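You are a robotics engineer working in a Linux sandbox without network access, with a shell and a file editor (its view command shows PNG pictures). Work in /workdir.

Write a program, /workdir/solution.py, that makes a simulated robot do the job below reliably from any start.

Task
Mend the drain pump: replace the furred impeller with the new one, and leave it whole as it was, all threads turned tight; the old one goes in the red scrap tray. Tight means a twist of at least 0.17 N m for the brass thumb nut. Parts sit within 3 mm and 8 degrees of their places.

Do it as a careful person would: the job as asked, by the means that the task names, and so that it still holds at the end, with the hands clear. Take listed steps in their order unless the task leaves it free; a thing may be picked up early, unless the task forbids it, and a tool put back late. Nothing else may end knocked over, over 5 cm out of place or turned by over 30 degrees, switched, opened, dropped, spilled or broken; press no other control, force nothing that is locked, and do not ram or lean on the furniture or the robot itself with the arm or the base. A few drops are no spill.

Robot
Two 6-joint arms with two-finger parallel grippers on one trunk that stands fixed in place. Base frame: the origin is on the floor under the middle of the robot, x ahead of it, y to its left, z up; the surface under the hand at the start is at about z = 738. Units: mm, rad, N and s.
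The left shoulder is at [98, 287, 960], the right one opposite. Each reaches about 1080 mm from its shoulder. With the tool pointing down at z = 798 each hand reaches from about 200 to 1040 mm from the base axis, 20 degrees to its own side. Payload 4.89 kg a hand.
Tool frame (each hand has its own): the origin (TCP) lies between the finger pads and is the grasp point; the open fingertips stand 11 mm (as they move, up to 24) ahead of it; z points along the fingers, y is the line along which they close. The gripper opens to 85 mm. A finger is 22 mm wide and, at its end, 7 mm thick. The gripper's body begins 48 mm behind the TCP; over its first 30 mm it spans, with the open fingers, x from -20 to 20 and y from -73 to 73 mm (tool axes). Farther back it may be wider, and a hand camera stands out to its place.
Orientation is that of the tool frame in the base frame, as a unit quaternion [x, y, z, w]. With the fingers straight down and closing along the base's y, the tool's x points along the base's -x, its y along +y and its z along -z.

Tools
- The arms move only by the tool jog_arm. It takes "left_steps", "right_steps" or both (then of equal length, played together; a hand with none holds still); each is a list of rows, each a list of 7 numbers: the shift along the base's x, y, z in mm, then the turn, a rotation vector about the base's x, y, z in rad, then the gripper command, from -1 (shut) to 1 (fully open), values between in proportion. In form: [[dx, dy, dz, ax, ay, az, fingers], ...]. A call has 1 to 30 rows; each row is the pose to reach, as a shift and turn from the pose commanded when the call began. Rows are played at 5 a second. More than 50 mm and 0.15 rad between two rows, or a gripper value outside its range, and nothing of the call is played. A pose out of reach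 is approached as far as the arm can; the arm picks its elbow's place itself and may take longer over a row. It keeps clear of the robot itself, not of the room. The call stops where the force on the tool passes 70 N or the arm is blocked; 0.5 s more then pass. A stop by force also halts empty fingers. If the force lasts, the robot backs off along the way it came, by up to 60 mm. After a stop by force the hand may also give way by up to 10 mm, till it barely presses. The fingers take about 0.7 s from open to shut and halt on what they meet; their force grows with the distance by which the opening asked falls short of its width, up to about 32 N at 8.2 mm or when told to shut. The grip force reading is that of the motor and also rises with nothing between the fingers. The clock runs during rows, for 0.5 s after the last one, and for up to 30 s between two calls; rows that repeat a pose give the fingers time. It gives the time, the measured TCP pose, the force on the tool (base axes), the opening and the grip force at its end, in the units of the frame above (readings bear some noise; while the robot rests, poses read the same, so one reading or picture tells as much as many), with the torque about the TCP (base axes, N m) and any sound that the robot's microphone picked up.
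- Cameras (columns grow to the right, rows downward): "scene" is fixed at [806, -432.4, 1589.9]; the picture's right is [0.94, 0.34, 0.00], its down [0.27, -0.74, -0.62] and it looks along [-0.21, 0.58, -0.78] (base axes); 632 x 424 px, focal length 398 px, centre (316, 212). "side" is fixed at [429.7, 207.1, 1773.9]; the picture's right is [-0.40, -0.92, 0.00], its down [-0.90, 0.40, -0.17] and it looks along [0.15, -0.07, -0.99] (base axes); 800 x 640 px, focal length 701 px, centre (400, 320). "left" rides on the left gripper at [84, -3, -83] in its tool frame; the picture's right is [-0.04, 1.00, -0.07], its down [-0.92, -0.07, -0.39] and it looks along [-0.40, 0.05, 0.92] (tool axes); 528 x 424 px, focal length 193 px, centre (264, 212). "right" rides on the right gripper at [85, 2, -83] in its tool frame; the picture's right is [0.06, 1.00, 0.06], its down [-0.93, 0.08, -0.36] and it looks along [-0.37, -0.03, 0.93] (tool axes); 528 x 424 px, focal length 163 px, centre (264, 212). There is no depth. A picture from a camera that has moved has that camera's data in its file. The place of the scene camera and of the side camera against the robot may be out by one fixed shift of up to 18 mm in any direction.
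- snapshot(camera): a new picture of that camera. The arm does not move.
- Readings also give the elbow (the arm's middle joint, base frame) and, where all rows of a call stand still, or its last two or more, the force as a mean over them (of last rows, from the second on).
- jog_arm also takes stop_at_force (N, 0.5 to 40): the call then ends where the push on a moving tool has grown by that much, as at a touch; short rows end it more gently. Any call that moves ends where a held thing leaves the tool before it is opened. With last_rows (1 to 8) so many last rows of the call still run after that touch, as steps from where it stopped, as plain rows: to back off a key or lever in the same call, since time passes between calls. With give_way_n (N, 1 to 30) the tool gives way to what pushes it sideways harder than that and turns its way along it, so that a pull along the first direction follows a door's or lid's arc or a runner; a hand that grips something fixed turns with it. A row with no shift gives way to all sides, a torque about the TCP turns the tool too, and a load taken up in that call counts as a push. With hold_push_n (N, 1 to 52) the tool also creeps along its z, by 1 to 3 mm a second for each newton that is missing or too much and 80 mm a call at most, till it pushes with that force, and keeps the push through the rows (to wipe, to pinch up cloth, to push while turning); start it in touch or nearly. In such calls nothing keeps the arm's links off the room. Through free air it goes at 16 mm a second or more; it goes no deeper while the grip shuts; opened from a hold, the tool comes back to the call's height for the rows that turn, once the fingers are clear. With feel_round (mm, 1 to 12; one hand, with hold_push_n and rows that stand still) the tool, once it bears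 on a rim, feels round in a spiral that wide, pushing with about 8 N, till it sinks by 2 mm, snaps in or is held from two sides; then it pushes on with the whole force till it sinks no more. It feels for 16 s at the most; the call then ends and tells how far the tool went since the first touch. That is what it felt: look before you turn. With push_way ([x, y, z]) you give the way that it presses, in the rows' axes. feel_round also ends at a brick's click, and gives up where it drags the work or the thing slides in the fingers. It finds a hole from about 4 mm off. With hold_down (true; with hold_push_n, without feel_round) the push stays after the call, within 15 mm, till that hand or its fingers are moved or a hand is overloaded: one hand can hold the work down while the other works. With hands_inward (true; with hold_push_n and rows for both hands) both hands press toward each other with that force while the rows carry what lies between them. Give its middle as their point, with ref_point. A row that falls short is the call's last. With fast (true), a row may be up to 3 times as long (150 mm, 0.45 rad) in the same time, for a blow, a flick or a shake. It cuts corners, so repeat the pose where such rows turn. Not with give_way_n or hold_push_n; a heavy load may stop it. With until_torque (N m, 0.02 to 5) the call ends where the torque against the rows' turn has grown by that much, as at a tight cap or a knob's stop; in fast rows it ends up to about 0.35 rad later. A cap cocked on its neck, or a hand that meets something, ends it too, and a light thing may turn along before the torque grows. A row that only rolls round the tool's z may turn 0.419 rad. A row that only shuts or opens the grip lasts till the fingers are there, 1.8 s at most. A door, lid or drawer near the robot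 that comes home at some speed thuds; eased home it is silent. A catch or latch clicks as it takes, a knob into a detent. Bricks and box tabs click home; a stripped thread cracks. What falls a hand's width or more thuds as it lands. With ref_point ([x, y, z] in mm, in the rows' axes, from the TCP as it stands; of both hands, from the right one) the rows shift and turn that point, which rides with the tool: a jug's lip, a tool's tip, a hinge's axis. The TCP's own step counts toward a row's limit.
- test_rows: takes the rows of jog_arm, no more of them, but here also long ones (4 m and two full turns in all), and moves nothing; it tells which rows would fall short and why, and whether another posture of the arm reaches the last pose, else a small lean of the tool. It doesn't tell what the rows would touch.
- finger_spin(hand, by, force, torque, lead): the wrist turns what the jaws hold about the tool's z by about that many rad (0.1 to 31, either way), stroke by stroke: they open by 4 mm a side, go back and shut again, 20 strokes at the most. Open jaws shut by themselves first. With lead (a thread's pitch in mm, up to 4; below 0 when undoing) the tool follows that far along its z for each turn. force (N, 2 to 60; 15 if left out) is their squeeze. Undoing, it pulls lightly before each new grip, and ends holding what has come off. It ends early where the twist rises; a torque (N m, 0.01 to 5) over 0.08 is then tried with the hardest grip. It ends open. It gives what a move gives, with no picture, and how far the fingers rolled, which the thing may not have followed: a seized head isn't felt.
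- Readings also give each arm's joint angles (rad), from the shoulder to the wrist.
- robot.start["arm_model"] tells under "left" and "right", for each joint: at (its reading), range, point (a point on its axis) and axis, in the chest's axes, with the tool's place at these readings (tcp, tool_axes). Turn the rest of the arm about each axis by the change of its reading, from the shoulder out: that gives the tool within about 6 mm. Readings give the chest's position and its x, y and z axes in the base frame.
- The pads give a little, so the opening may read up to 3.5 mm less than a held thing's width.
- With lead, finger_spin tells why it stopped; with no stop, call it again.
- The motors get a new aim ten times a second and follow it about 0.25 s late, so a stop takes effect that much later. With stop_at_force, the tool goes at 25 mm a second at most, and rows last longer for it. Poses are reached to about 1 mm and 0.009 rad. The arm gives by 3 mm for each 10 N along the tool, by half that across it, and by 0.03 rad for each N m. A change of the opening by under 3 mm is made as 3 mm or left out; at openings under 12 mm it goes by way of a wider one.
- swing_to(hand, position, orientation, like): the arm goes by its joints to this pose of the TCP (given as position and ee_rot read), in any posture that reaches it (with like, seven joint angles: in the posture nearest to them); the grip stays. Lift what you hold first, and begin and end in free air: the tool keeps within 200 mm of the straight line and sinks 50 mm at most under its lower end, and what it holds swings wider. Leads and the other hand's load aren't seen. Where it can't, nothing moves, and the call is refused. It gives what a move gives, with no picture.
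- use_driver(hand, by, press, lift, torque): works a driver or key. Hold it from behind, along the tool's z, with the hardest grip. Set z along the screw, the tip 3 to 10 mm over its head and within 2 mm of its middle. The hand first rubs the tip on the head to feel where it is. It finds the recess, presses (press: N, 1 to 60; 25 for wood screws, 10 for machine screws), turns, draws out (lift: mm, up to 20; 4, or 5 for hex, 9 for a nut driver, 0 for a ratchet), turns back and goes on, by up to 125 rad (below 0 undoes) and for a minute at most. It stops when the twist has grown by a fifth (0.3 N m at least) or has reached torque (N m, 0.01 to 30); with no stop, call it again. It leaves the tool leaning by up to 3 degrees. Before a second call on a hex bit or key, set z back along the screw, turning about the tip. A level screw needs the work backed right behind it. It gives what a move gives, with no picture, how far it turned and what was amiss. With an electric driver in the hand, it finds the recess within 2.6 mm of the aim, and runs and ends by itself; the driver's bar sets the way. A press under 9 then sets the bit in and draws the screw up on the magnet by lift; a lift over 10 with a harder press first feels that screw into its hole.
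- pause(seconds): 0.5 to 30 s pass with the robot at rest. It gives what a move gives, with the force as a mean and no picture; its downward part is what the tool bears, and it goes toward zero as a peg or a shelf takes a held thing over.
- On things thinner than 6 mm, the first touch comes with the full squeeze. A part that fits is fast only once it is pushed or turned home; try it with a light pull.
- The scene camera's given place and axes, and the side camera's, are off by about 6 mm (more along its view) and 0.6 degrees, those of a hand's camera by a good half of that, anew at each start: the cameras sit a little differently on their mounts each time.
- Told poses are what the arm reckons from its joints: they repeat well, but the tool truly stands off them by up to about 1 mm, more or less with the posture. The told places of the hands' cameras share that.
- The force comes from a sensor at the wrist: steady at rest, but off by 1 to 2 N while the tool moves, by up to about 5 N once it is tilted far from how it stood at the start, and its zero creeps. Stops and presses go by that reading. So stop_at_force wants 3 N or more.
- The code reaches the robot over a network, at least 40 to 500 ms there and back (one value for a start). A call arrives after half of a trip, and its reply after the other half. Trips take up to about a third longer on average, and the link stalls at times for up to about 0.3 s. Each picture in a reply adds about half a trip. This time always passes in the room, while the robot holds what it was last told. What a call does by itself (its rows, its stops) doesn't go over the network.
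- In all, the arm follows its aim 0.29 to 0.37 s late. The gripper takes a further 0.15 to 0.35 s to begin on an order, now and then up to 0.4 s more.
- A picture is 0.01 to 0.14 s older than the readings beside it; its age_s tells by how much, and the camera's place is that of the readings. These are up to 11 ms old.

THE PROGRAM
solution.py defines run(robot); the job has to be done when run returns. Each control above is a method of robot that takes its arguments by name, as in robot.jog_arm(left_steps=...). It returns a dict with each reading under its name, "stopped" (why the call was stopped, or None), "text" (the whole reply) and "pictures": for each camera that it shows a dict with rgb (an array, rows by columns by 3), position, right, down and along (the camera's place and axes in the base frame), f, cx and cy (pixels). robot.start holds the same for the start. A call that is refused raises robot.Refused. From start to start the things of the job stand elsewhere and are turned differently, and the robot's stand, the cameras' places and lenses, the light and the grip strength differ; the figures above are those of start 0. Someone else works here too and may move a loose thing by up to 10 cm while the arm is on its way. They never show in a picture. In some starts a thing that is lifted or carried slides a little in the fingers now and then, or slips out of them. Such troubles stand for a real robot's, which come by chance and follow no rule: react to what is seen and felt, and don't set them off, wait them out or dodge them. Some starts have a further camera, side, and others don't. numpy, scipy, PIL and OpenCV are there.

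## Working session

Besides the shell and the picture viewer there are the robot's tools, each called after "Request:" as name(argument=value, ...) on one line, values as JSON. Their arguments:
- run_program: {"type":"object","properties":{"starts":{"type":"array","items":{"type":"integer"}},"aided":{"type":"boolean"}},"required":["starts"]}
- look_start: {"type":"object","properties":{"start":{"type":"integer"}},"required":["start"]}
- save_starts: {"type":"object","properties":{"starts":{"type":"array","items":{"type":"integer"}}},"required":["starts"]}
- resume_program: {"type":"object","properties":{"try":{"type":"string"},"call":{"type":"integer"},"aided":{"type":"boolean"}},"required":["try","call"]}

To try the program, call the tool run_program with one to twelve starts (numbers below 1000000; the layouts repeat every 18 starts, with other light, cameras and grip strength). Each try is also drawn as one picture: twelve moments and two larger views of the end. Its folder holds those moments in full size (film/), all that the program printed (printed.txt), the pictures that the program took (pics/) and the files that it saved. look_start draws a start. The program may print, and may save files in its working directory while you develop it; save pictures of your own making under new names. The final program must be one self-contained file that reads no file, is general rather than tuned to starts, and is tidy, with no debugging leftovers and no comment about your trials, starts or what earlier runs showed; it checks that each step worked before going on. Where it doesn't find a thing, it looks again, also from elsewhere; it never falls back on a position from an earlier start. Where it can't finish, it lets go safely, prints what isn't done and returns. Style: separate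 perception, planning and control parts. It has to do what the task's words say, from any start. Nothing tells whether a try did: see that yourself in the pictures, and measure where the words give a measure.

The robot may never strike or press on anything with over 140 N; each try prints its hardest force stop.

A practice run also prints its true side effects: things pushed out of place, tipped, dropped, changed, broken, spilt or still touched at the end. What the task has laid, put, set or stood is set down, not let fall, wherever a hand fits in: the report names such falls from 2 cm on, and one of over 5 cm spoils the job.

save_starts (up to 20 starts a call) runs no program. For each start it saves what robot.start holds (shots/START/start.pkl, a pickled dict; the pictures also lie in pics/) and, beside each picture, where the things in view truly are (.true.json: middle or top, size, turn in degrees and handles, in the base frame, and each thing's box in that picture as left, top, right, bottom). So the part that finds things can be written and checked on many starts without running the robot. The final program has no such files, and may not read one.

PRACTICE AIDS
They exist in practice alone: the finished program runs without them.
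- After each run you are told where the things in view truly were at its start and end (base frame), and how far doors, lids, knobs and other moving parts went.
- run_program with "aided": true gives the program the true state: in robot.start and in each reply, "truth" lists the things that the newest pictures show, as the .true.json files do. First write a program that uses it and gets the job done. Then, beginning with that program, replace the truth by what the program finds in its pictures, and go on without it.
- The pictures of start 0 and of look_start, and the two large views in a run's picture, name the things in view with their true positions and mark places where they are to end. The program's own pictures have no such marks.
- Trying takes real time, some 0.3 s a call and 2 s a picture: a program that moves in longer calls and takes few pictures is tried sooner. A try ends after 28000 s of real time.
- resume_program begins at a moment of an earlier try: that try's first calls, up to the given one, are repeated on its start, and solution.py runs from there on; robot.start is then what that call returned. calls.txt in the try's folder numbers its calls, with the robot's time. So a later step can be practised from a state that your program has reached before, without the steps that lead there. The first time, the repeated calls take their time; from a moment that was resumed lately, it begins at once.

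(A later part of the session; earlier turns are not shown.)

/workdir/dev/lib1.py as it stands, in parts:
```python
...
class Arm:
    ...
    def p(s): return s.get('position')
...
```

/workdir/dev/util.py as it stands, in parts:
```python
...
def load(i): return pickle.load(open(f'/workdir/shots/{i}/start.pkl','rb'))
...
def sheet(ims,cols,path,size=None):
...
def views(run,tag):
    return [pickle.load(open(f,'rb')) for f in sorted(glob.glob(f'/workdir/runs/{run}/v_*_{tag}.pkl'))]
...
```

Request:
run_program(starts=[0,1,2,4,5,7,9,10,12,13,15,17], aided=true)

```text
start 0: the program ran to its end; ended at 148 s after 111 calls; force stops 0; side effects: none; picture: runs/013_start0/film.png
truly, at the start (base frame, mm): pump motor middle [647.0, 312.0, 803.0], turned -79.0 degrees; pump housing middle [647.0, 313.0, 841.0], turned -79.0 degrees; new impeller middle [577.0, 187.0, 761.0], turned -138.0 degrees; brass thumb nut middle [692.0, 322.0, 854.0], turned -141.0 degrees; brass thumb nut middle [616.0, 347.0, 854.0], turned -78.0 degrees; brass thumb nut middle [632.0, 268.0, 855.0], turned -176.0 degrees; furred impeller middle [647.0, 312.0, 830.0], turned -79.0 degrees; drain scrap top [674.0, -146.0, 753.0], turned -146.0 degrees; red scrap tray middle [674.0, -146.0, 762.0], turned -146.0 degrees
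truly, at the end (base frame, mm): pump motor middle [647.0, 312.0, 803.0], turned -79.0 degrees; pump housing middle [646.0, 312.0, 841.0], turned -79.0 degrees; new impeller middle [577.0, 187.0, 761.0], turned -138.0 degrees; brass thumb nut middle [692.0, 321.0, 854.0], turned -71.0 degrees; brass thumb nut middle [616.0, 347.0, 854.0], turned -78.0 degrees; brass thumb nut middle [632.0, 268.0, 854.0], turned -97.0 degrees; furred impeller middle [647.0, 312.0, 830.0], turned -79.0 degrees; drain scrap top [674.0, -146.0, 753.0], turned -146.0 degrees; drain pump work board middle [702.0, 185.0, 743.0], turned -89.0 degrees; yellow t-shirt middle [573.0, -445.0, 769.0], its own corners (two of the hem, then the upper outer ends) [[494.0, -448.0, 739.0], [566.0, -441.0, 739.0], [621.0, -544.0, 739.0], [519.0, -367.0, 739.0]], the middle of its top edge [656.0, -468.0, 742.0], 21% lying open; red scrap tray middle [674.0, -146.0, 762.0], turned -146.0 degrees; drain pump leaflet middle [988.0, 224.0, 870.0], turned -90.0 degrees; folded blue t-shirt middle [511.0, -730.0, 769.0], turned -89.0 degrees; folded white t-shirt middle [522.0, -726.0, 747.0], turned -92.0 degrees

start 1: the program ran to its end; ended at 102 s after 66 calls; force stops 0; side effects: none; picture: runs/013_start1/film.png
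truly, at the start (base frame, mm): pump motor middle [661.0, 319.0, 815.0], turned -111.0 degrees; pump housing middle [661.0, 319.0, 856.0], turned -111.0 degrees; new impeller middle [598.0, 87.0, 771.0], turned 31.0 degrees; brass thumb nut middle [706.0, 302.0, 869.0], turned -111.0 degrees; brass thumb nut middle [653.0, 368.0, 870.0], turned 4.0 degrees; brass thumb nut middle [622.0, 289.0, 870.0], turned 24.0 degrees; furred impeller middle [661.0, 319.0, 844.0], turned -111.0 degrees; drain scrap top [623.0, -55.0, 762.0], turned 178.0 degrees; red scrap tray middle [623.0, -55.0, 771.0], turned 178.0 degrees; drain pump work board middle [636.0, 272.0, 752.0], turned -84.0 degrees
truly, at the end (base frame, mm): pump motor middle [660.0, 319.0, 815.0], turned -112.0 degrees; pump housing middle [660.0, 319.0, 855.0], turned -112.0 degrees; new impeller middle [598.0, 87.0, 771.0], turned 31.0 degrees; brass thumb nut middle [705.0, 301.0, 869.0], turned -178.0 degrees; brass thumb nut middle [653.0, 368.0, 870.0], turned 172.0 degrees; brass thumb nut middle [621.0, 289.0, 869.0], turned 127.0 degrees; furred impeller middle [660.0, 319.0, 844.0], turned -112.0 degrees; drain scrap top [623.0, -55.0, 762.0], turned 178.0 degrees; red scrap tray middle [623.0, -55.0, 771.0], turned 178.0 degrees; drain pump work board middle [636.0, 272.0, 752.0], turned -84.0 degrees; yellow t-shirt middle [583.0, -356.0, 778.0], its own corners (two of the hem, then the upper outer ends) [[505.0, -369.0, 748.0], [576.0, -353.0, 748.0], [643.0, -448.0, 748.0], [520.0, -286.0, 748.0]], the middle of its top edge [669.0, -368.0, 752.0], 21% lying open; folded blue t-shirt middle [558.0, -647.0, 778.0], turned -82.0 degrees; folded white t-shirt middle [568.0, -641.0, 757.0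], turned -85.0 degrees; drain pump leaflet middle [909.0, 325.0, 879.0], turned -85.0 degrees

start 2: the program ran to its end; ended at 196 s after 111 calls; force stops 0; side effects: none; picture: runs/013_start2/film.png
truly, at the start (base frame, mm): pump motor middle [702.0, -46.0, 815.0], turned -67.0 degrees; pump housing middle [702.0, -46.0, 853.0], turned -67.0 degrees; new impeller middle [598.0, -69.0, 772.0], turned -26.0 degrees; brass thumb nut middle [746.0, -28.0, 867.0], turned -131.0 degrees; brass thumb nut middle [664.0, -18.0, 867.0], turned -37.0 degrees; brass thumb nut middle [697.0, -93.0, 868.0], turned -31.0 degrees; furred impeller middle [702.0, -46.0, 842.0], turned -67.0 degrees; drain scrap top [618.0, -312.0, 764.0], turned 158.0 degrees; drain pump work board middle [702.0, 7.0, 754.0], turned -97.0 degrees; red scrap tray middle [618.0, -312.0, 773.0], turned 158.0 degrees
truly, at the end (base frame, mm): pump motor middle [702.0, -46.0, 815.0], turned -67.0 degrees; pump housing middle [702.0, -46.0, 853.0], turned -67.0 degrees; new impeller middle [598.0, -69.0, 772.0], turned -26.0 degrees; brass thumb nut middle [746.0, -28.0, 867.0], turned -58.0 degrees; brass thumb nut middle [665.0, -18.0, 866.0], turned -167.0 degrees; brass thumb nut middle [697.0, -93.0, 866.0], turned 59.0 degrees; furred impeller middle [702.0, -46.0, 842.0], turned -67.0 degrees; drain scrap top [618.0, -312.0, 764.0], turned 158.0 degrees; drain pump work board middle [702.0, 7.0, 754.0], turned -97.0 degrees; red scrap tray middle [618.0, -312.0, 773.0], turned 158.0 degrees; yellow t-shirt middle [480.0, -652.0, 780.0], its own corners (two of the hem, then the upper outer ends) [[401.0, -644.0, 750.0], [474.0, -647.0, 750.0], [514.0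, -756.0, 749.0], [437.0, -567.0, 749.0]], the middle of its top edge [559.0, -686.0, 753.0], 21% lying open; drain pump leaflet middle [980.0, -80.0, 881.0], turned -98.0 degrees

start 4: the program crashed; ended at 31 s after 17 calls; force stops 0; side effects: none; picture: runs/013_start4/film.png
truly, at the start (base frame, mm): pump motor middle [748.0, -5.0, 801.0], turned -97.0 degrees; pump housing middle [748.0, -5.0, 841.0], turned -97.0 degrees; new impeller middle [571.0, 44.0, 752.0], turned -136.0 degrees; brass thumb nut middle [797.0, -11.0, 855.0], turned -97.0 degrees; brass thumb nut middle [728.0, 40.0, 855.0], turned -97.0 degrees; brass thumb nut middle [718.0, -45.0, 855.0], turned -97.0 degrees; furred impeller middle [748.0, -5.0, 829.0], turned -97.0 degrees; drain scrap top [680.0, -172.0, 747.0], turned -40.0 degrees; red scrap tray middle [680.0, -172.0, 756.0], turned -40.0 degrees
truly, at the end (base frame, mm): pump motor middle [748.0, -5.0, 801.0], turned -97.0 degrees; pump housing middle [748.0, -5.0, 841.0], turned -97.0 degrees; new impeller middle [571.0, 44.0, 752.0], turned -136.0 degrees; brass thumb nut middle [797.0, -11.0, 855.0], turned -97.0 degrees; brass thumb nut middle [728.0, 40.0, 855.0], turned -97.0 degrees; brass thumb nut middle [718.0, -45.0, 855.0], turned -97.0 degrees; furred impeller middle [748.0, -5.0, 829.0], turned -97.0 degrees; drain scrap top [680.0, -172.0, 747.0], turned -40.0 degrees; drain pump work board middle [734.0, 25.0, 737.0], turned -94.0 degrees; drain pump leaflet middle [1002.0, -14.0, 864.0], turned -94.0 degrees; red scrap tray middle [680.0, -172.0, 756.0], turned -40.0 degrees; yellow t-shirt middle [551.0, -623.0, 763.0], its own corners (two of the hem, then the upper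 outer ends) [[472.0, -622.0, 732.0], [545.0, -619.0, 732.0], [593.0, -725.0, 732.0], [503.0, -542.0, 732.0]], the middle of its top edge [633.0, -652.0, 736.0], 21% lying open
Traceback (most recent call last):
  File "solution.py", line 61, in run
    try: go(robot)
         ~~^^^^^^^
  File "solution.py", line 82, in go
    a.move(at(n,top+40),down(n0),opening=32,hold=1);a.roll(2.6-a.wrist)
                                                    ~~~~~~^^^^^^^^^^^^^
  File "solution.py", line 46, in roll
    return s.jog([[*(d*i/n),0,0,by*i/n,s.grip] for i in range(1,n+1)],**k)
           ~~~~~^^^^^^^^^^^^^^^^^^^^^^^^^^^^^^^^^^^^^^^^^^^^^^^^^^^^^^^^^^
  File "solution.py", line 25, in jog
    s.last=s.r.jog_arm(**{s.side+'_steps':[[float(x) for x in r] for r in rows]},**k)
           ~~~~~~~~~~~^^^^^^^^^^^^^^^^^^^^^^^^^^^^^^^^^^^^^^^^^^^^^^^^^^^^^^^^^^^^^^^
Refused: row 1 steps farther than a row can; nothing moved

start 5: the program ran to its end; ended at 154 s after 101 calls; force stops 0; side effects: none; picture: runs/013_start5/film.png
truly, at the start (base frame, mm): pump motor middle [713.0, 88.0, 803.0], turned -85.0 degrees; pump housing middle [713.0, 88.0, 842.0], turned -85.0 degrees; new impeller middle [601.0, 82.0, 759.0], turned -56.0 degrees; brass thumb nut middle [761.0, 92.0, 856.0], turned 34.0 degrees; brass thumb nut middle [685.0, 127.0, 855.0], turned -85.0 degrees; brass thumb nut middle [693.0, 44.0, 856.0], turned -139.0 degrees; furred impeller middle [713.0, 88.0, 830.0], turned -85.0 degrees; drain scrap top [762.0, -94.0, 750.0], turned 154.0 degrees; red scrap tray middle [762.0, -94.0, 759.0], turned 154.0 degrees; drain pump work board middle [744.0, 97.0, 740.0], turned -77.0 degrees
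truly, at the end (base frame, mm): pump motor middle [713.0, 88.0, 803.0], turned -85.0 degrees; pump housing middle [713.0, 88.0, 842.0], turned -85.0 degrees; new impeller middle [601.0, 82.0, 759.0], turned -56.0 degrees; brass thumb nut middle [761.0, 92.0, 856.0], turned 93.0 degrees; brass thumb nut middle [685.0, 127.0, 855.0], turned -154.0 degrees; brass thumb nut middle [692.0, 44.0, 856.0], turned 59.0 degrees; furred impeller middle [713.0, 88.0, 830.0], turned -85.0 degrees; drain scrap top [762.0, -94.0, 750.0], turned 154.0 degrees; drain pump work board middle [744.0, 97.0, 740.0], turned -77.0 degrees; red scrap tray middle [762.0, -94.0, 759.0], turned 154.0 degrees; drain pump leaflet middle [1017.0, 147.0, 867.0], turned -76.0 degrees; yellow t-shirt middle [760.0, -567.0, 766.0], its own corners (two of the hem, then the upper outer ends) [[684.0, -589.0, 736.0], [753.0, -565.0, 736.0], [830.0, -653.0, 736.0], [690.0, -504.0, 736.0]], the middle of its top edge [847.0, -571.0, 739.0], 21% lying open

start 7: the program ran to its end; ended at 205 s after 106 calls; force stops 0; side effects: none; picture: runs/013_start7/film.png
truly, at the start (base frame, mm): pump motor middle [702.0, 347.0, 808.0], turned -54.0 degrees; pump housing middle [702.0, 347.0, 847.0], turned -54.0 degrees; new impeller middle [578.0, 230.0, 765.0], turned 42.0 degrees; brass thumb nut middle [740.0, 375.0, 861.0], turned -127.0 degrees; brass thumb nut middle [658.0, 366.0, 861.0], turned 115.0 degrees; brass thumb nut middle [707.0, 300.0, 862.0], turned 158.0 degrees; furred impeller middle [702.0, 347.0, 836.0], turned -54.0 degrees; drain scrap top [688.0, -85.0, 757.0], turned 141.0 degrees; red scrap tray middle [688.0, -85.0, 766.0], turned 141.0 degrees
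truly, at the end (base frame, mm): pump motor middle [702.0, 346.0, 808.0], turned -56.0 degrees; pump housing middle [703.0, 347.0, 847.0], turned -56.0 degrees; new impeller middle [578.0, 230.0, 765.0], turned 42.0 degrees; brass thumb nut middle [742.0, 373.0, 860.0], turned -63.0 degrees; brass thumb nut middle [659.0, 367.0, 860.0], turned -72.0 degrees; brass thumb nut middle [706.0, 299.0, 860.0], turned -66.0 degrees; furred impeller middle [702.0, 346.0, 836.0], turned -56.0 degrees; drain scrap top [688.0, -85.0, 757.0], turned 141.0 degrees; drain pump work board middle [712.0, 253.0, 747.0], turned -89.0 degrees; red scrap tray middle [688.0, -85.0, 766.0], turned 141.0 degrees; yellow t-shirt middle [610.0, -435.0, 772.0], its own corners (two of the hem, then the upper outer ends) [[531.0, -441.0, 742.0], [603.0, -431.0, 742.0], [661.0, -532.0, 742.0], [554.0, -359.0, 742.0]], the middle of its top edge [694.0, -456.0, 746.0], 21% lying open; drain pump leaflet middle [1001.0, 237.0, 873.0], turned -91.0 degrees; folded blue t-shirt middle [556.0, -722.0, 772.0], turned -88.0 degrees; folded white t-shirt middle [566.0, -717.0, 751.0], turned -90.0 degrees

start 9: the program ran to its end; ended at 122 s after 67 calls; force stops 0; side effects: none; picture: runs/013_start9/film.png
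truly, at the start (base frame, mm): pump motor middle [769.0, 114.0, 813.0], turned -111.0 degrees; pump housing middle [770.0, 114.0, 852.0], turned -111.0 degrees; new impeller middle [620.0, -5.0, 766.0], turned -145.0 degrees; brass thumb nut middle [814.0, 97.0, 866.0], turned -170.0 degrees; brass thumb nut middle [762.0, 161.0, 865.0], turned -111.0 degrees; brass thumb nut middle [733.0, 84.0, 866.0], turned -12.0 degrees; furred impeller middle [769.0, 114.0, 841.0], turned -111.0 degrees; drain scrap top [818.0, -132.0, 762.0], turned -86.0 degrees; red scrap tray middle [818.0, -132.0, 771.0], turned -86.0 degrees
truly, at the end (base frame, mm): pump motor middle [769.0, 114.0, 813.0], turned -111.0 degrees; pump housing middle [769.0, 114.0, 852.0], turned -111.0 degrees; new impeller middle [620.0, -5.0, 766.0], turned -145.0 degrees; brass thumb nut middle [814.0, 97.0, 865.0], turned 108.0 degrees; brass thumb nut middle [762.0, 161.0, 865.0], turned 176.0 degrees; brass thumb nut middle [733.0, 84.0, 865.0], turned 53.0 degrees; furred impeller middle [769.0, 114.0, 841.0], turned -111.0 degrees; drain scrap top [818.0, -132.0, 762.0], turned -86.0 degrees; drain pump work board middle [780.0, 57.0, 752.0], turned -82.0 degrees; red scrap tray middle [818.0, -132.0, 771.0], turned -86.0 degrees; drain pump leaflet middle [1046.0, 96.0, 879.0], turned -82.0 degrees; yellow t-shirt middle [746.0, -616.0, 778.0], its own corners (two of the hem, then the upper outer ends) [[669.0, -632.0, 748.0], [739.0, -613.0, 747.0], [809.0, -706.0, 747.0], [681.0, -548.0, 747.0]], the middle of its top edge [832.0, -626.0, 751.0], 21% lying open

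start 10: the program ran to its end; ended at 110 s after 69 calls; force stops 0; side effects: none; picture: runs/013_start10/film.png
truly, at the start (base frame, mm): pump motor middle [650.0, 99.0, 812.0], turned -65.0 degrees; pump housing middle [650.0, 99.0, 849.0], turned -65.0 degrees; new impeller middle [600.0, -109.0, 770.0], turned -60.0 degrees; brass thumb nut middle [692.0, 119.0, 862.0], turned -65.0 degrees; brass thumb nut middle [612.0, 126.0, 862.0], turned 47.0 degrees; brass thumb nut middle [646.0, 53.0, 862.0], turned -65.0 degrees; furred impeller middle [650.0, 99.0, 838.0], turned -65.0 degrees; drain scrap top [593.0, -233.0, 761.0], turned 45.0 degrees; red scrap tray middle [593.0, -233.0, 770.0], turned 45.0 degrees; drain pump work board middle [644.0, 85.0, 751.0], turned -89.0 degrees
truly, at the end (base frame, mm): pump motor middle [644.0, 114.0, 812.0], turned -84.0 degrees; pump housing middle [644.0, 114.0, 849.0], turned -84.0 degrees; new impeller middle [600.0, -109.0, 770.0], turned -60.0 degrees; brass thumb nut middle [690.0, 118.0, 862.0], turned -150.0 degrees; brass thumb nut middle [616.0, 151.0, 862.0], turned -92.0 degrees; brass thumb nut middle [625.0, 71.0, 862.0], turned -96.0 degrees; furred impeller middle [644.0, 114.0, 838.0], turned -84.0 degrees; drain scrap top [593.0, -233.0, 761.0], turned 45.0 degrees; red scrap tray middle [593.0, -233.0, 770.0], turned 45.0 degrees; drain pump work board middle [644.0, 85.0, 751.0], turned -89.0 degrees; yellow t-shirt middle [522.0, -578.0, 777.0], its own corners (two of the hem, then the upper outer ends) [[443.0, -583.0, 747.0], [515.0, -574.0, 747.0], [573.0, -675.0, 747.0], [466.0, -502.0, 747.0]], the middle of its top edge [606.0, -599.0, 750.0], 21% lying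 open; drain pump leaflet middle [913.0, 89.0, 878.0], turned -89.0 degrees

start 12: the program ran to its end; ended at 136 s after 99 calls; force stops 0; side effects: none; picture: runs/013_start12/film.png
truly, at the start (base frame, mm): pump motor middle [740.0, 179.0, 804.0], turned -114.0 degrees; pump housing middle [740.0, 179.0, 843.0], turned -114.0 degrees; new impeller middle [666.0, -108.0, 760.0], turned 69.0 degrees; brass thumb nut middle [784.0, 159.0, 856.0], turned -114.0 degrees; brass thumb nut middle [735.0, 228.0, 856.0], turned -114.0 degrees; brass thumb nut middle [701.0, 151.0, 857.0], turned 97.0 degrees; furred impeller middle [740.0, 179.0, 831.0], turned -114.0 degrees; drain scrap top [664.0, -223.0, 751.0], turned 70.0 degrees; red scrap tray middle [664.0, -223.0, 760.0], turned 70.0 degrees; drain pump work board middle [731.0, 86.0, 741.0], turned -94.0 degrees
truly, at the end (base frame, mm): pump motor middle [740.0, 179.0, 804.0], turned -115.0 degrees; pump housing middle [740.0, 179.0, 843.0], turned -115.0 degrees; new impeller middle [666.0, -108.0, 760.0], turned 69.0 degrees; brass thumb nut middle [783.0, 159.0, 856.0], turned -162.0 degrees; brass thumb nut middle [736.0, 228.0, 856.0], turned -118.0 degrees; brass thumb nut middle [700.0, 152.0, 856.0], turned -115.0 degrees; furred impeller middle [740.0, 179.0, 831.0], turned -115.0 degrees; drain scrap top [664.0, -223.0, 751.0], turned 70.0 degrees; red scrap tray middle [664.0, -223.0, 760.0], turned 70.0 degrees; drain pump work board middle [731.0, 86.0, 741.0], turned -94.0 degrees; yellow t-shirt middle [553.0, -533.0, 767.0], its own corners (two of the hem, then the upper outer ends) [[473.0, -531.0, 737.0], [546.0, -529.0, 737.0], [593.0, -636.0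, 737.0], [505.0, -452.0, 737.0]], the middle of its top edge [634.0, -563.0, 740.0], 21% lying open; drain pump leaflet middle [1017.0, 95.0, 868.0], turned -96.0 degrees

start 13: the program ran to its end; ended at 100 s after 66 calls; force stops 0; side effects: none; picture: runs/013_start13/film.png
truly, at the start (base frame, mm): pump motor middle [689.0, 284.0, 818.0], turned -66.0 degrees; pump housing middle [689.0, 284.0, 858.0], turned -66.0 degrees; new impeller middle [556.0, 237.0, 773.0], turned -161.0 degrees; brass thumb nut middle [735.0, 305.0, 872.0], turned -66.0 degrees; brass thumb nut middle [649.0, 314.0, 872.0], turned -66.0 degrees; brass thumb nut middle [684.0, 235.0, 873.0], turned 170.0 degrees; furred impeller middle [689.0, 284.0, 847.0], turned -66.0 degrees; drain scrap top [723.0, -96.0, 764.0], turned -138.0 degrees; red scrap tray middle [723.0, -96.0, 773.0], turned -138.0 degrees; drain pump work board middle [689.0, 228.0, 754.0], turned -81.0 degrees
truly, at the end (base frame, mm): pump motor middle [689.0, 284.0, 818.0], turned -66.0 degrees; pump housing middle [689.0, 284.0, 858.0], turned -67.0 degrees; new impeller middle [556.0, 237.0, 773.0], turned -161.0 degrees; brass thumb nut middle [735.0, 304.0, 872.0], turned -118.0 degrees; brass thumb nut middle [649.0, 314.0, 872.0], turned -68.0 degrees; brass thumb nut middle [683.0, 235.0, 872.0], turned -66.0 degrees; furred impeller middle [689.0, 284.0, 847.0], turned -66.0 degrees; drain scrap top [723.0, -96.0, 764.0], turned -138.0 degrees; drain pump work board middle [690.0, 228.0, 754.0], turned -81.0 degrees; red scrap tray middle [723.0, -96.0, 773.0], turned -138.0 degrees; yellow t-shirt middle [698.0, -350.0, 780.0], its own corners (two of the hem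, then the upper outer ends) [[621.0, -370.0, 750.0], [690.0, -348.0, 749.0], [765.0, -438.0, 749.0], [629.0, -286.0, 749.0]], the middle of its top edge [784.0, -356.0, 753.0], 21% lying open; drain pump leaflet middle [963.0, 370.0, 881.0], turned -81.0 degrees; folded blue t-shirt middle [696.0, -642.0, 779.0], turned -78.0 degrees; folded white t-shirt middle [705.0, -636.0, 758.0], turned -80.0 degrees

start 15: the program ran to its end; ended at 144 s after 106 calls; force stops 0; side effects: none; picture: runs/013_start15/film.png
truly, at the start (base frame, mm): pump motor middle [657.0, 285.0, 816.0], turned -62.0 degrees; pump housing middle [657.0, 285.0, 854.0], turned -62.0 degrees; new impeller middle [658.0, 28.0, 773.0], turned 80.0 degrees; brass thumb nut middle [698.0, 307.0, 868.0], turned 9.0 degrees; brass thumb nut middle [617.0, 310.0, 867.0], turned 50.0 degrees; brass thumb nut middle [655.0, 238.0, 867.0], turned 43.0 degrees; furred impeller middle [657.0, 285.0, 843.0], turned -62.0 degrees; drain scrap top [767.0, -80.0, 765.0], turned -113.0 degrees; red scrap tray middle [767.0, -80.0, 774.0], turned -113.0 degrees; drain pump work board middle [713.0, 162.0, 755.0], turned -82.0 degrees
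truly, at the end (base frame, mm): pump motor middle [657.0, 285.0, 816.0], turned -63.0 degrees; pump housing middle [657.0, 286.0, 854.0], turned -62.0 degrees; new impeller middle [658.0, 28.0, 773.0], turned 80.0 degrees; brass thumb nut middle [699.0, 307.0, 867.0], turned 0.0 degrees; brass thumb nut middle [617.0, 310.0, 867.0], turned -169.0 degrees; brass thumb nut middle [655.0, 238.0, 867.0], turned 12.0 degrees; furred impeller middle [657.0, 285.0, 843.0], turned -63.0 degrees; drain scrap top [767.0, -80.0, 765.0], turned -113.0 degrees; red scrap tray middle [767.0, -80.0, 774.0], turned -113.0 degrees; drain pump work board middle [713.0, 162.0, 755.0], turned -82.0 degrees; yellow t-shirt middle [673.0, -522.0, 781.0], its own corners (two of the hem, then the upper outer ends) [[595.0, -535.0, 751.0], [665.0, -519.0, 751.0], [732.0, -615.0, 750.0], [610.0, -452.0, 750.0]], the middle of its top edge [758.0, -535.0, 754.0], 21% lying open; drain pump leaflet middle [998.0, 255.0, 882.0], turned -83.0 degrees

start 17: the program ran to its end; ended at 107 s after 66 calls; force stops 0; side effects: none; picture: runs/013_start17/film.png
truly, at the start (base frame, mm): pump motor middle [717.0, 39.0, 811.0], turned -83.0 degrees; pump housing middle [717.0, 39.0, 849.0], turned -83.0 degrees; new impeller middle [616.0, -198.0, 768.0], turned 172.0 degrees; brass thumb nut middle [764.0, 45.0, 862.0], turned -83.0 degrees; brass thumb nut middle [688.0, 76.0, 862.0], turned -83.0 degrees; brass thumb nut middle [699.0, -5.0, 863.0], turned 92.0 degrees; furred impeller middle [717.0, 39.0, 838.0], turned -83.0 degrees; drain scrap top [660.0, -311.0, 759.0], turned 137.0 degrees; red scrap tray middle [660.0, -311.0, 768.0], turned 137.0 degrees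; drain pump work board middle [750.0, -6.0, 750.0], turned -103.0 degrees; yellow t-shirt middle [466.0, -635.0, 776.0], its own corners (two of the hem, then the upper outer ends) [[388.0, -621.0, 745.0], [461.0, -629.0, 745.0], [491.0, -742.0, 745.0], [431.0, -547.0, 745.0]], the middle of its top edge [542.0, -676.0, 749.0], 21% lying open
truly, at the end (base frame, mm): pump motor middle [717.0, 38.0, 811.0], turned -83.0 degrees; pump housing middle [717.0, 38.0, 849.0], turned -83.0 degrees; new impeller middle [616.0, -198.0, 768.0], turned 172.0 degrees; brass thumb nut middle [764.0, 44.0, 862.0], turned -138.0 degrees; brass thumb nut middle [688.0, 76.0, 862.0], turned -84.0 degrees; brass thumb nut middle [698.0, -5.0, 862.0], turned -86.0 degrees; furred impeller middle [717.0, 38.0, 838.0], turned -83.0 degrees; drain scrap top [660.0, -311.0, 759.0], turned 137.0 degrees; red scrap tray middle [660.0, -311.0, 768.0], turned 137.0 degrees; drain pump work board middle [750.0, -6.0, 750.0], turned -103.0 degrees; yellow t-shirt middle [466.0, -635.0, 776.0], its own corners (two of the hem, then the upper outer ends) [[388.0, -621.0, 745.0], [461.0, -629.0, 745.0], [491.0, -742.0, 745.0], [431.0, -547.0, 745.0]], the middle of its top edge [542.0, -676.0, 749.0], 21% lying open; drain pump leaflet middle [1017.0, -84.0, 877.0], turned -104.0 degrees
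```

```bash
cd /workdir && cat > dev/t1.py <<'EOF'
import re,sys
for s in (0,1,2,5,7,9,10,12,13,15,17):
    L=open(f'/workdir/runs/013_start{s}/log.txt').read().split('\n')
    g=[re.search(r'g=([\d.]+)',l).group(1) for l in L if l.startswith('grip')][0]
    z=[l for l in L if l.startswith('zero')][0]
    T=[l.split()[1] for l in L if re.match(r'\d+ ',l)]
    Y=[m for l in L if re.match(r'\d+ ',l) for m in re.findall(r'\(\(\[.*?\], ([-\d.]+)\)',l)]
    print(s,'g',g,z[:24],'T',' '.join(str(int(round(float(t)*100))) for t in T),'| yaw',' '.join(str(int(float(y))) for y in Y[:6]), [l for l in L if 'heard' in l][:1])
EOF
python3 dev/t1.py; grep -v '^[0-9]' runs/013_start10/log.txt | cut -c1-420;  grep -v '^[0-9]' runs/013_start0/log.txt | cut -c1-420
```

```text
0 g 31.2 zero [0.02 0.   0.04] (( T 7 5 5 6 5 6 3 7 5 7 8 6 2 8 8 6 10 7 8 9 12 10 10 12 13 13 13 15 18 20 25 25 25 42 | yaw -149 -175 159 134 108 82 []
1 g 69.5 zero [ 0.04 -0.02  0.  ] T 13 11 17 34 38 41 53 63 | yaw -119 -145 -170 []
2 g 91.7 zero [-0.01 -0.02  0.02] T 1 1 2 1 2 3 2 0 1 2 3 2 1 2 2 2 1 0 2 2 0 0 1 1 2 2 -1 1 2 0 2 3 0 -1 | yaw -139 -164 170 144 118 93 []
5 g 36.5 zero [-0.02 -0.1   0.  ] T 3 9 8 -3 15 17 20 32 35 47 35 23 8 -2 27 32 26 18 3 -3 43 27 23 12 -5 36 40 23 15 5 11 44 26 16 | yaw -93 -108 -126 -149 -150 -151 []
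7 g 80.0 zero [0.11 0.   0.04] (( T 4 4 4 3 4 4 5 4 3 3 3 5 3 4 3 5 4 3 5 5 4 3 3 3 3 4 4 4 4 3 4 3 3 4 | yaw -135 -161 173 147 121 95 []
9 g 73.0 zero [-0.11  0.07  0.01] T 12 14 20 24 37 41 48 59 62 | yaw -119 -143 -168 []
10 g 82.6 zero [ 0.04  0.05 -0.01] T 17 27 34 36 39 51 37 47 44 64 | yaw -74 -99 -125 -150 []
12 g 52.0 zero [-0.08 -0.1   0.  ] T 18 26 31 43 52 56 42 30 9 -11 43 48 30 18 -2 12 43 34 22 5 -17 50 43 31 13 -7 33 31 33 17 -1 -7 62 | yaw -117 -140 -155 -155 -156 -156 []
13 g 77.6 zero [ 0.   -0.01  0.03] T -11 18 29 37 41 51 59 72 | yaw -66 -85 -110 []
15 g 60.1 zero [0.05 0.   0.01] (( T -1 0 1 1 2 1 3 2 2 2 2 1 3 3 3 7 10 12 15 25 29 30 41 35 20 4 7 44 57 44 42 16 18 -4 | yaw 41 15 -11 -37 -63 -89 []
17 g 54.0 zero [-0.06 -0.03  0.01] T 18 15 24 35 39 46 55 68 | yaw -90 -106 -130 []
zero [ 0.04  0.05 -0.01] (([692.0, 119.0, 862.0], -65.0), ([650.0, 99.0, 812.0], -65.0))
grip: t=34.5 p=[692.  119.3 886.1] e=[0.  0.3 0.1] yaw=134.6 er=[-2  1 -1] F=[0.3 0.1 0.9] T=[ 0.12 -0.09  0.08] o=21.6 g=82.6
zero [ 0.   -0.02 -0.01] (([617.0, 151.0, 862.0], 28.0), ([644.0, 113.0, 812.0], -84.0))
grip: t=62.5 p=[616.7 151.4 886.6] e=[-0.3  0.4  0.6] yaw=135.6 er=[-3 -1  2] F=[1.3 1.6 0.7] T=[ 0.09 -0.04 -0.02] o=21.3 g=82.8
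spin: t=79.2 p=[616.7 151.  886.7] e=[0. 0. 0.] yaw=65.5 er=[0 0 0] F=[ 0.7 -0.2  0.2] T=[0.01 0.11 0.  ] o=32.0 g=0.1 fingers rolled: 1.972 strokes: 3 stopped: the twist at the wrist rose to the torque asked for
(([616.0, 151.0, 862.0], -92.0), ([644.0, 114.0, 812.0], -84.0))
zero [0.07 0.07 0.  ] (([625.0, 71.0, 862.0], -84.0), ([644.0, 114.0, 812.0], -84.0))
grip: t=93.6 p=[625.3  71.2 885.9] e=[ 0.3  0.2 -0.1] yaw=128.6 er=[-3  4  1] F=[ 0.6 -0.2 -0.2] T=[ 0.13 -0.06  0.  ] o=22.4 g=82.5
fast: t=94.8 p=[625.2  71.1 885.9] e=[0. 0. 0.] yaw=97.5 er=[0 0 0] F=[0.9 0.2 1.6] T=[ 0.06 -0.04 -0.26] o=21.3 g=82.3 stopped in row 3 (left hand): the torque grew by the amount asked; the commanded pose is now the measured one
(([625.0, 71.0, 862.0], -99.0), ([644.0, 114.0, 812.0], -84.0))
([600.0, -109.0, 770.0], -60.0, 0)
zero [0.02 0.   0.04] (([692.0, 322.0, 854.0], -141.0), ([647.0, 312.0, 803.0], -79.0))
grip: t=33.0 p=[691.7 321.9 878.4] e=[-0.3 -0.1  0.4] yaw=152.2 er=[-2 -1  1] F=[-0.4 -1.   0.9] T=[0.   0.01 0.05] o=21.2 g=31.2
zero [0.02 0.   0.03] (([616.0, 347.0, 854.0], -78.0), ([647.0, 312.0, 803.0], -79.0))
grip: t=86.9 p=[616.1 347.  878.6] e=[0.1 0.  0.6] yaw=155.3 er=[ 0  2 -1] F=[1.2 1.4 0.8] T=[-0.09  0.11  0.03] o=22.9 g=31.0
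spin: t=98.8 p=[616.2 346.9 878.6] e=[0. 0. 0.] yaw=153.3 er=[0 0 0] F=[0.1 0.3 0.4] T=[-0.01  0.    0.01] o=34.9 g=0.0 fingers rolled: 0.0 strokes: 2 stopped: the twist at the wrist rose to the torque asked for
(([616.0, 347.0, 854.0], -78.0), ([647.0, 312.0, 803.0], -79.0))
zero [ 0.04 -0.04  0.01] (([632.0, 268.0, 855.0], -176.0), ([647.0, 312.0, 803.0], -79.0))
grip: t=113.2 p=[631.7 268.7 877.8] e=[-0.3  0.7 -0.2] yaw=147.5 er=[ 1 -2  3] F=[0.3 1.7 0.6] T=[ 0.05 -0.09  0.03] o=22.9 g=31.4
fast: t=116.6 p=[631.7 268.4 877.2] e=[-0.3  0.4 -0.4] yaw=-150.5 er=[ 2 -1  3] F=[-0.7  0.3  0.3] T=[ 0.04 -0.01  0.04] o=22.9 g=32.0
(([632.0, 268.0, 854.0], -114.0), ([647.0, 312.0, 803.0], -79.0))
fast: t=126.4 p=[631.6 268.5 877.5] e=[-0.4  0.5 -0.1] yaw=-150.6 er=[-4 -1  6] F=[-1.1  0.   0.5] T=[-0.01 -0.05  0.16] o=22.9 g=31.8
(([632.0, 268.0, 854.0], -51.0), ([647.0, 312.0, 803.0], -79.0))
fast: t=134.0 p=[631.7 268.5 877.6] e=[0. 0. 0.] yaw=105.8 er=[0 0 0] F=[0.3 0.3 0.1] T=[-0.02  0.02 -0.34] o=21.6 g=31.4 stopped in row 4 (left hand): the torque grew by the amount asked; the commanded pose is now the measured one
(([632.0, 268.0, 854.0], -98.0), ([647.0, 312.0, 803.0], -79.0))
([577.0, 187.0, 761.0], -138.0, 0)
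```

```bash
cd /workdir/dev && python3 -c "
from util import *
ims=[]
for s in (0,1,7):
    r=f'013_start{s}'
    v=views(r,'high')+views(r,'cal')
    ims+=[v[0]['rgb'],v[2]['rgb'],v[4]['rgb']]
sheet(ims,3,'a.png')
ims=[]
for s in (0,4,9):
    st=load(s)['pictures']
    ims+=[st['left']['rgb'],st['right']['rgb'],st['scene']['rgb']]
sheet(ims,3,'b.png')
"
```

```text
(no output)
```

View /workdir/dev/a.png

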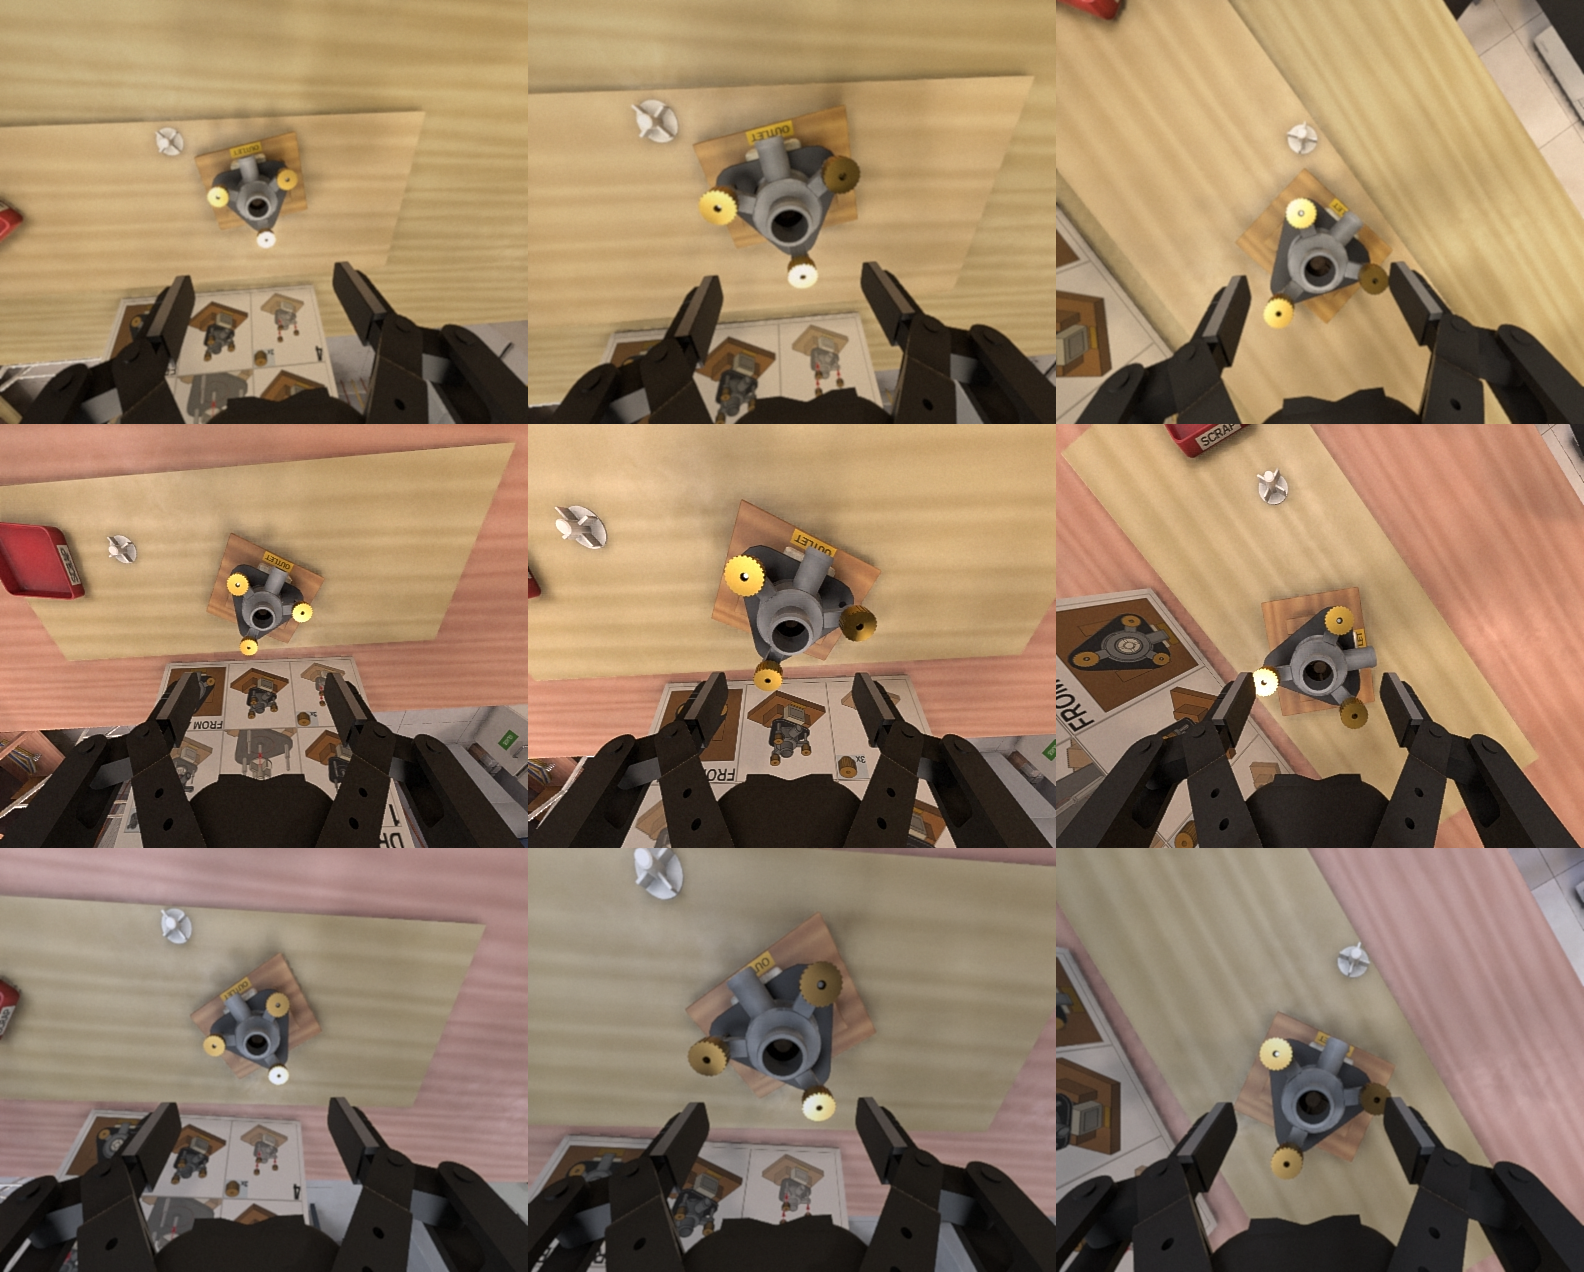

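View /workdir/dev/b.png

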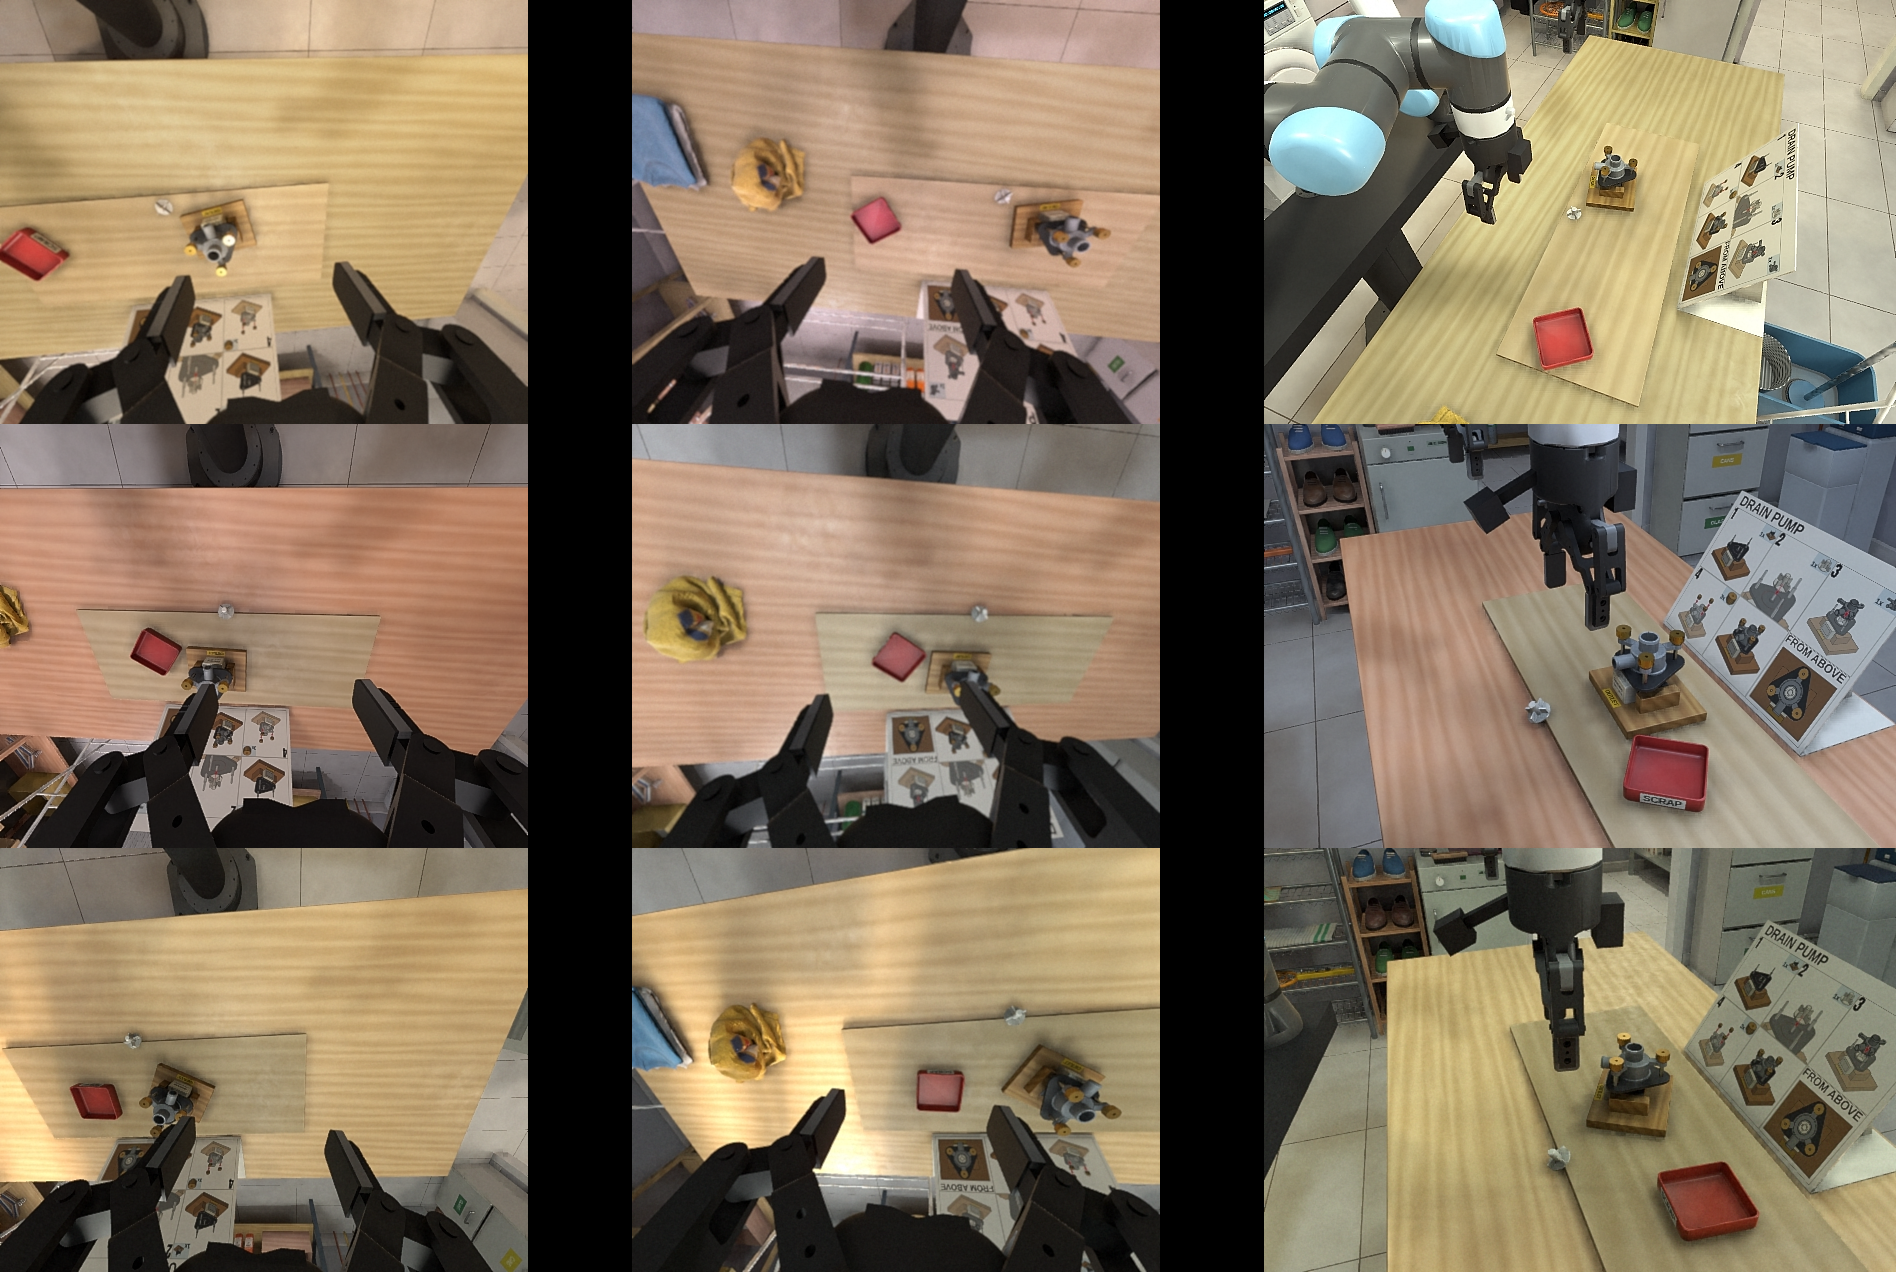

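```bash
cd /workdir/dev && python3 -c "
from util import *
ims=[]
for r,t in (('005_start2','atnut'),('005_start2','heldnut'),('005_start2','parknut'),('005_start2','nonuts'),('005_start2','heldhousing'),('005_start3','parkhousing'),('005_start3','open'),('005_start3','athub'),('006_start0','heldold'),('006_start0','shaft'),('007_start0','heldnew'),('007_start0','fitted'),('013_start9','imp'),('013_start1','imp'),('007_start0','onstud'),('008_start0','sidenut')):
    v=views(r,t);p=v[-1];im=p['rgb'][40:400,64:464].copy();cv2.putText(im,t+' %d z%d'%(len(v),p['tp'][2]),(5,15),0,0.5,(0,0,255),1);ims.append(im)
sheet(ims,4,'a.png')
"
```

```text
(no output)
```

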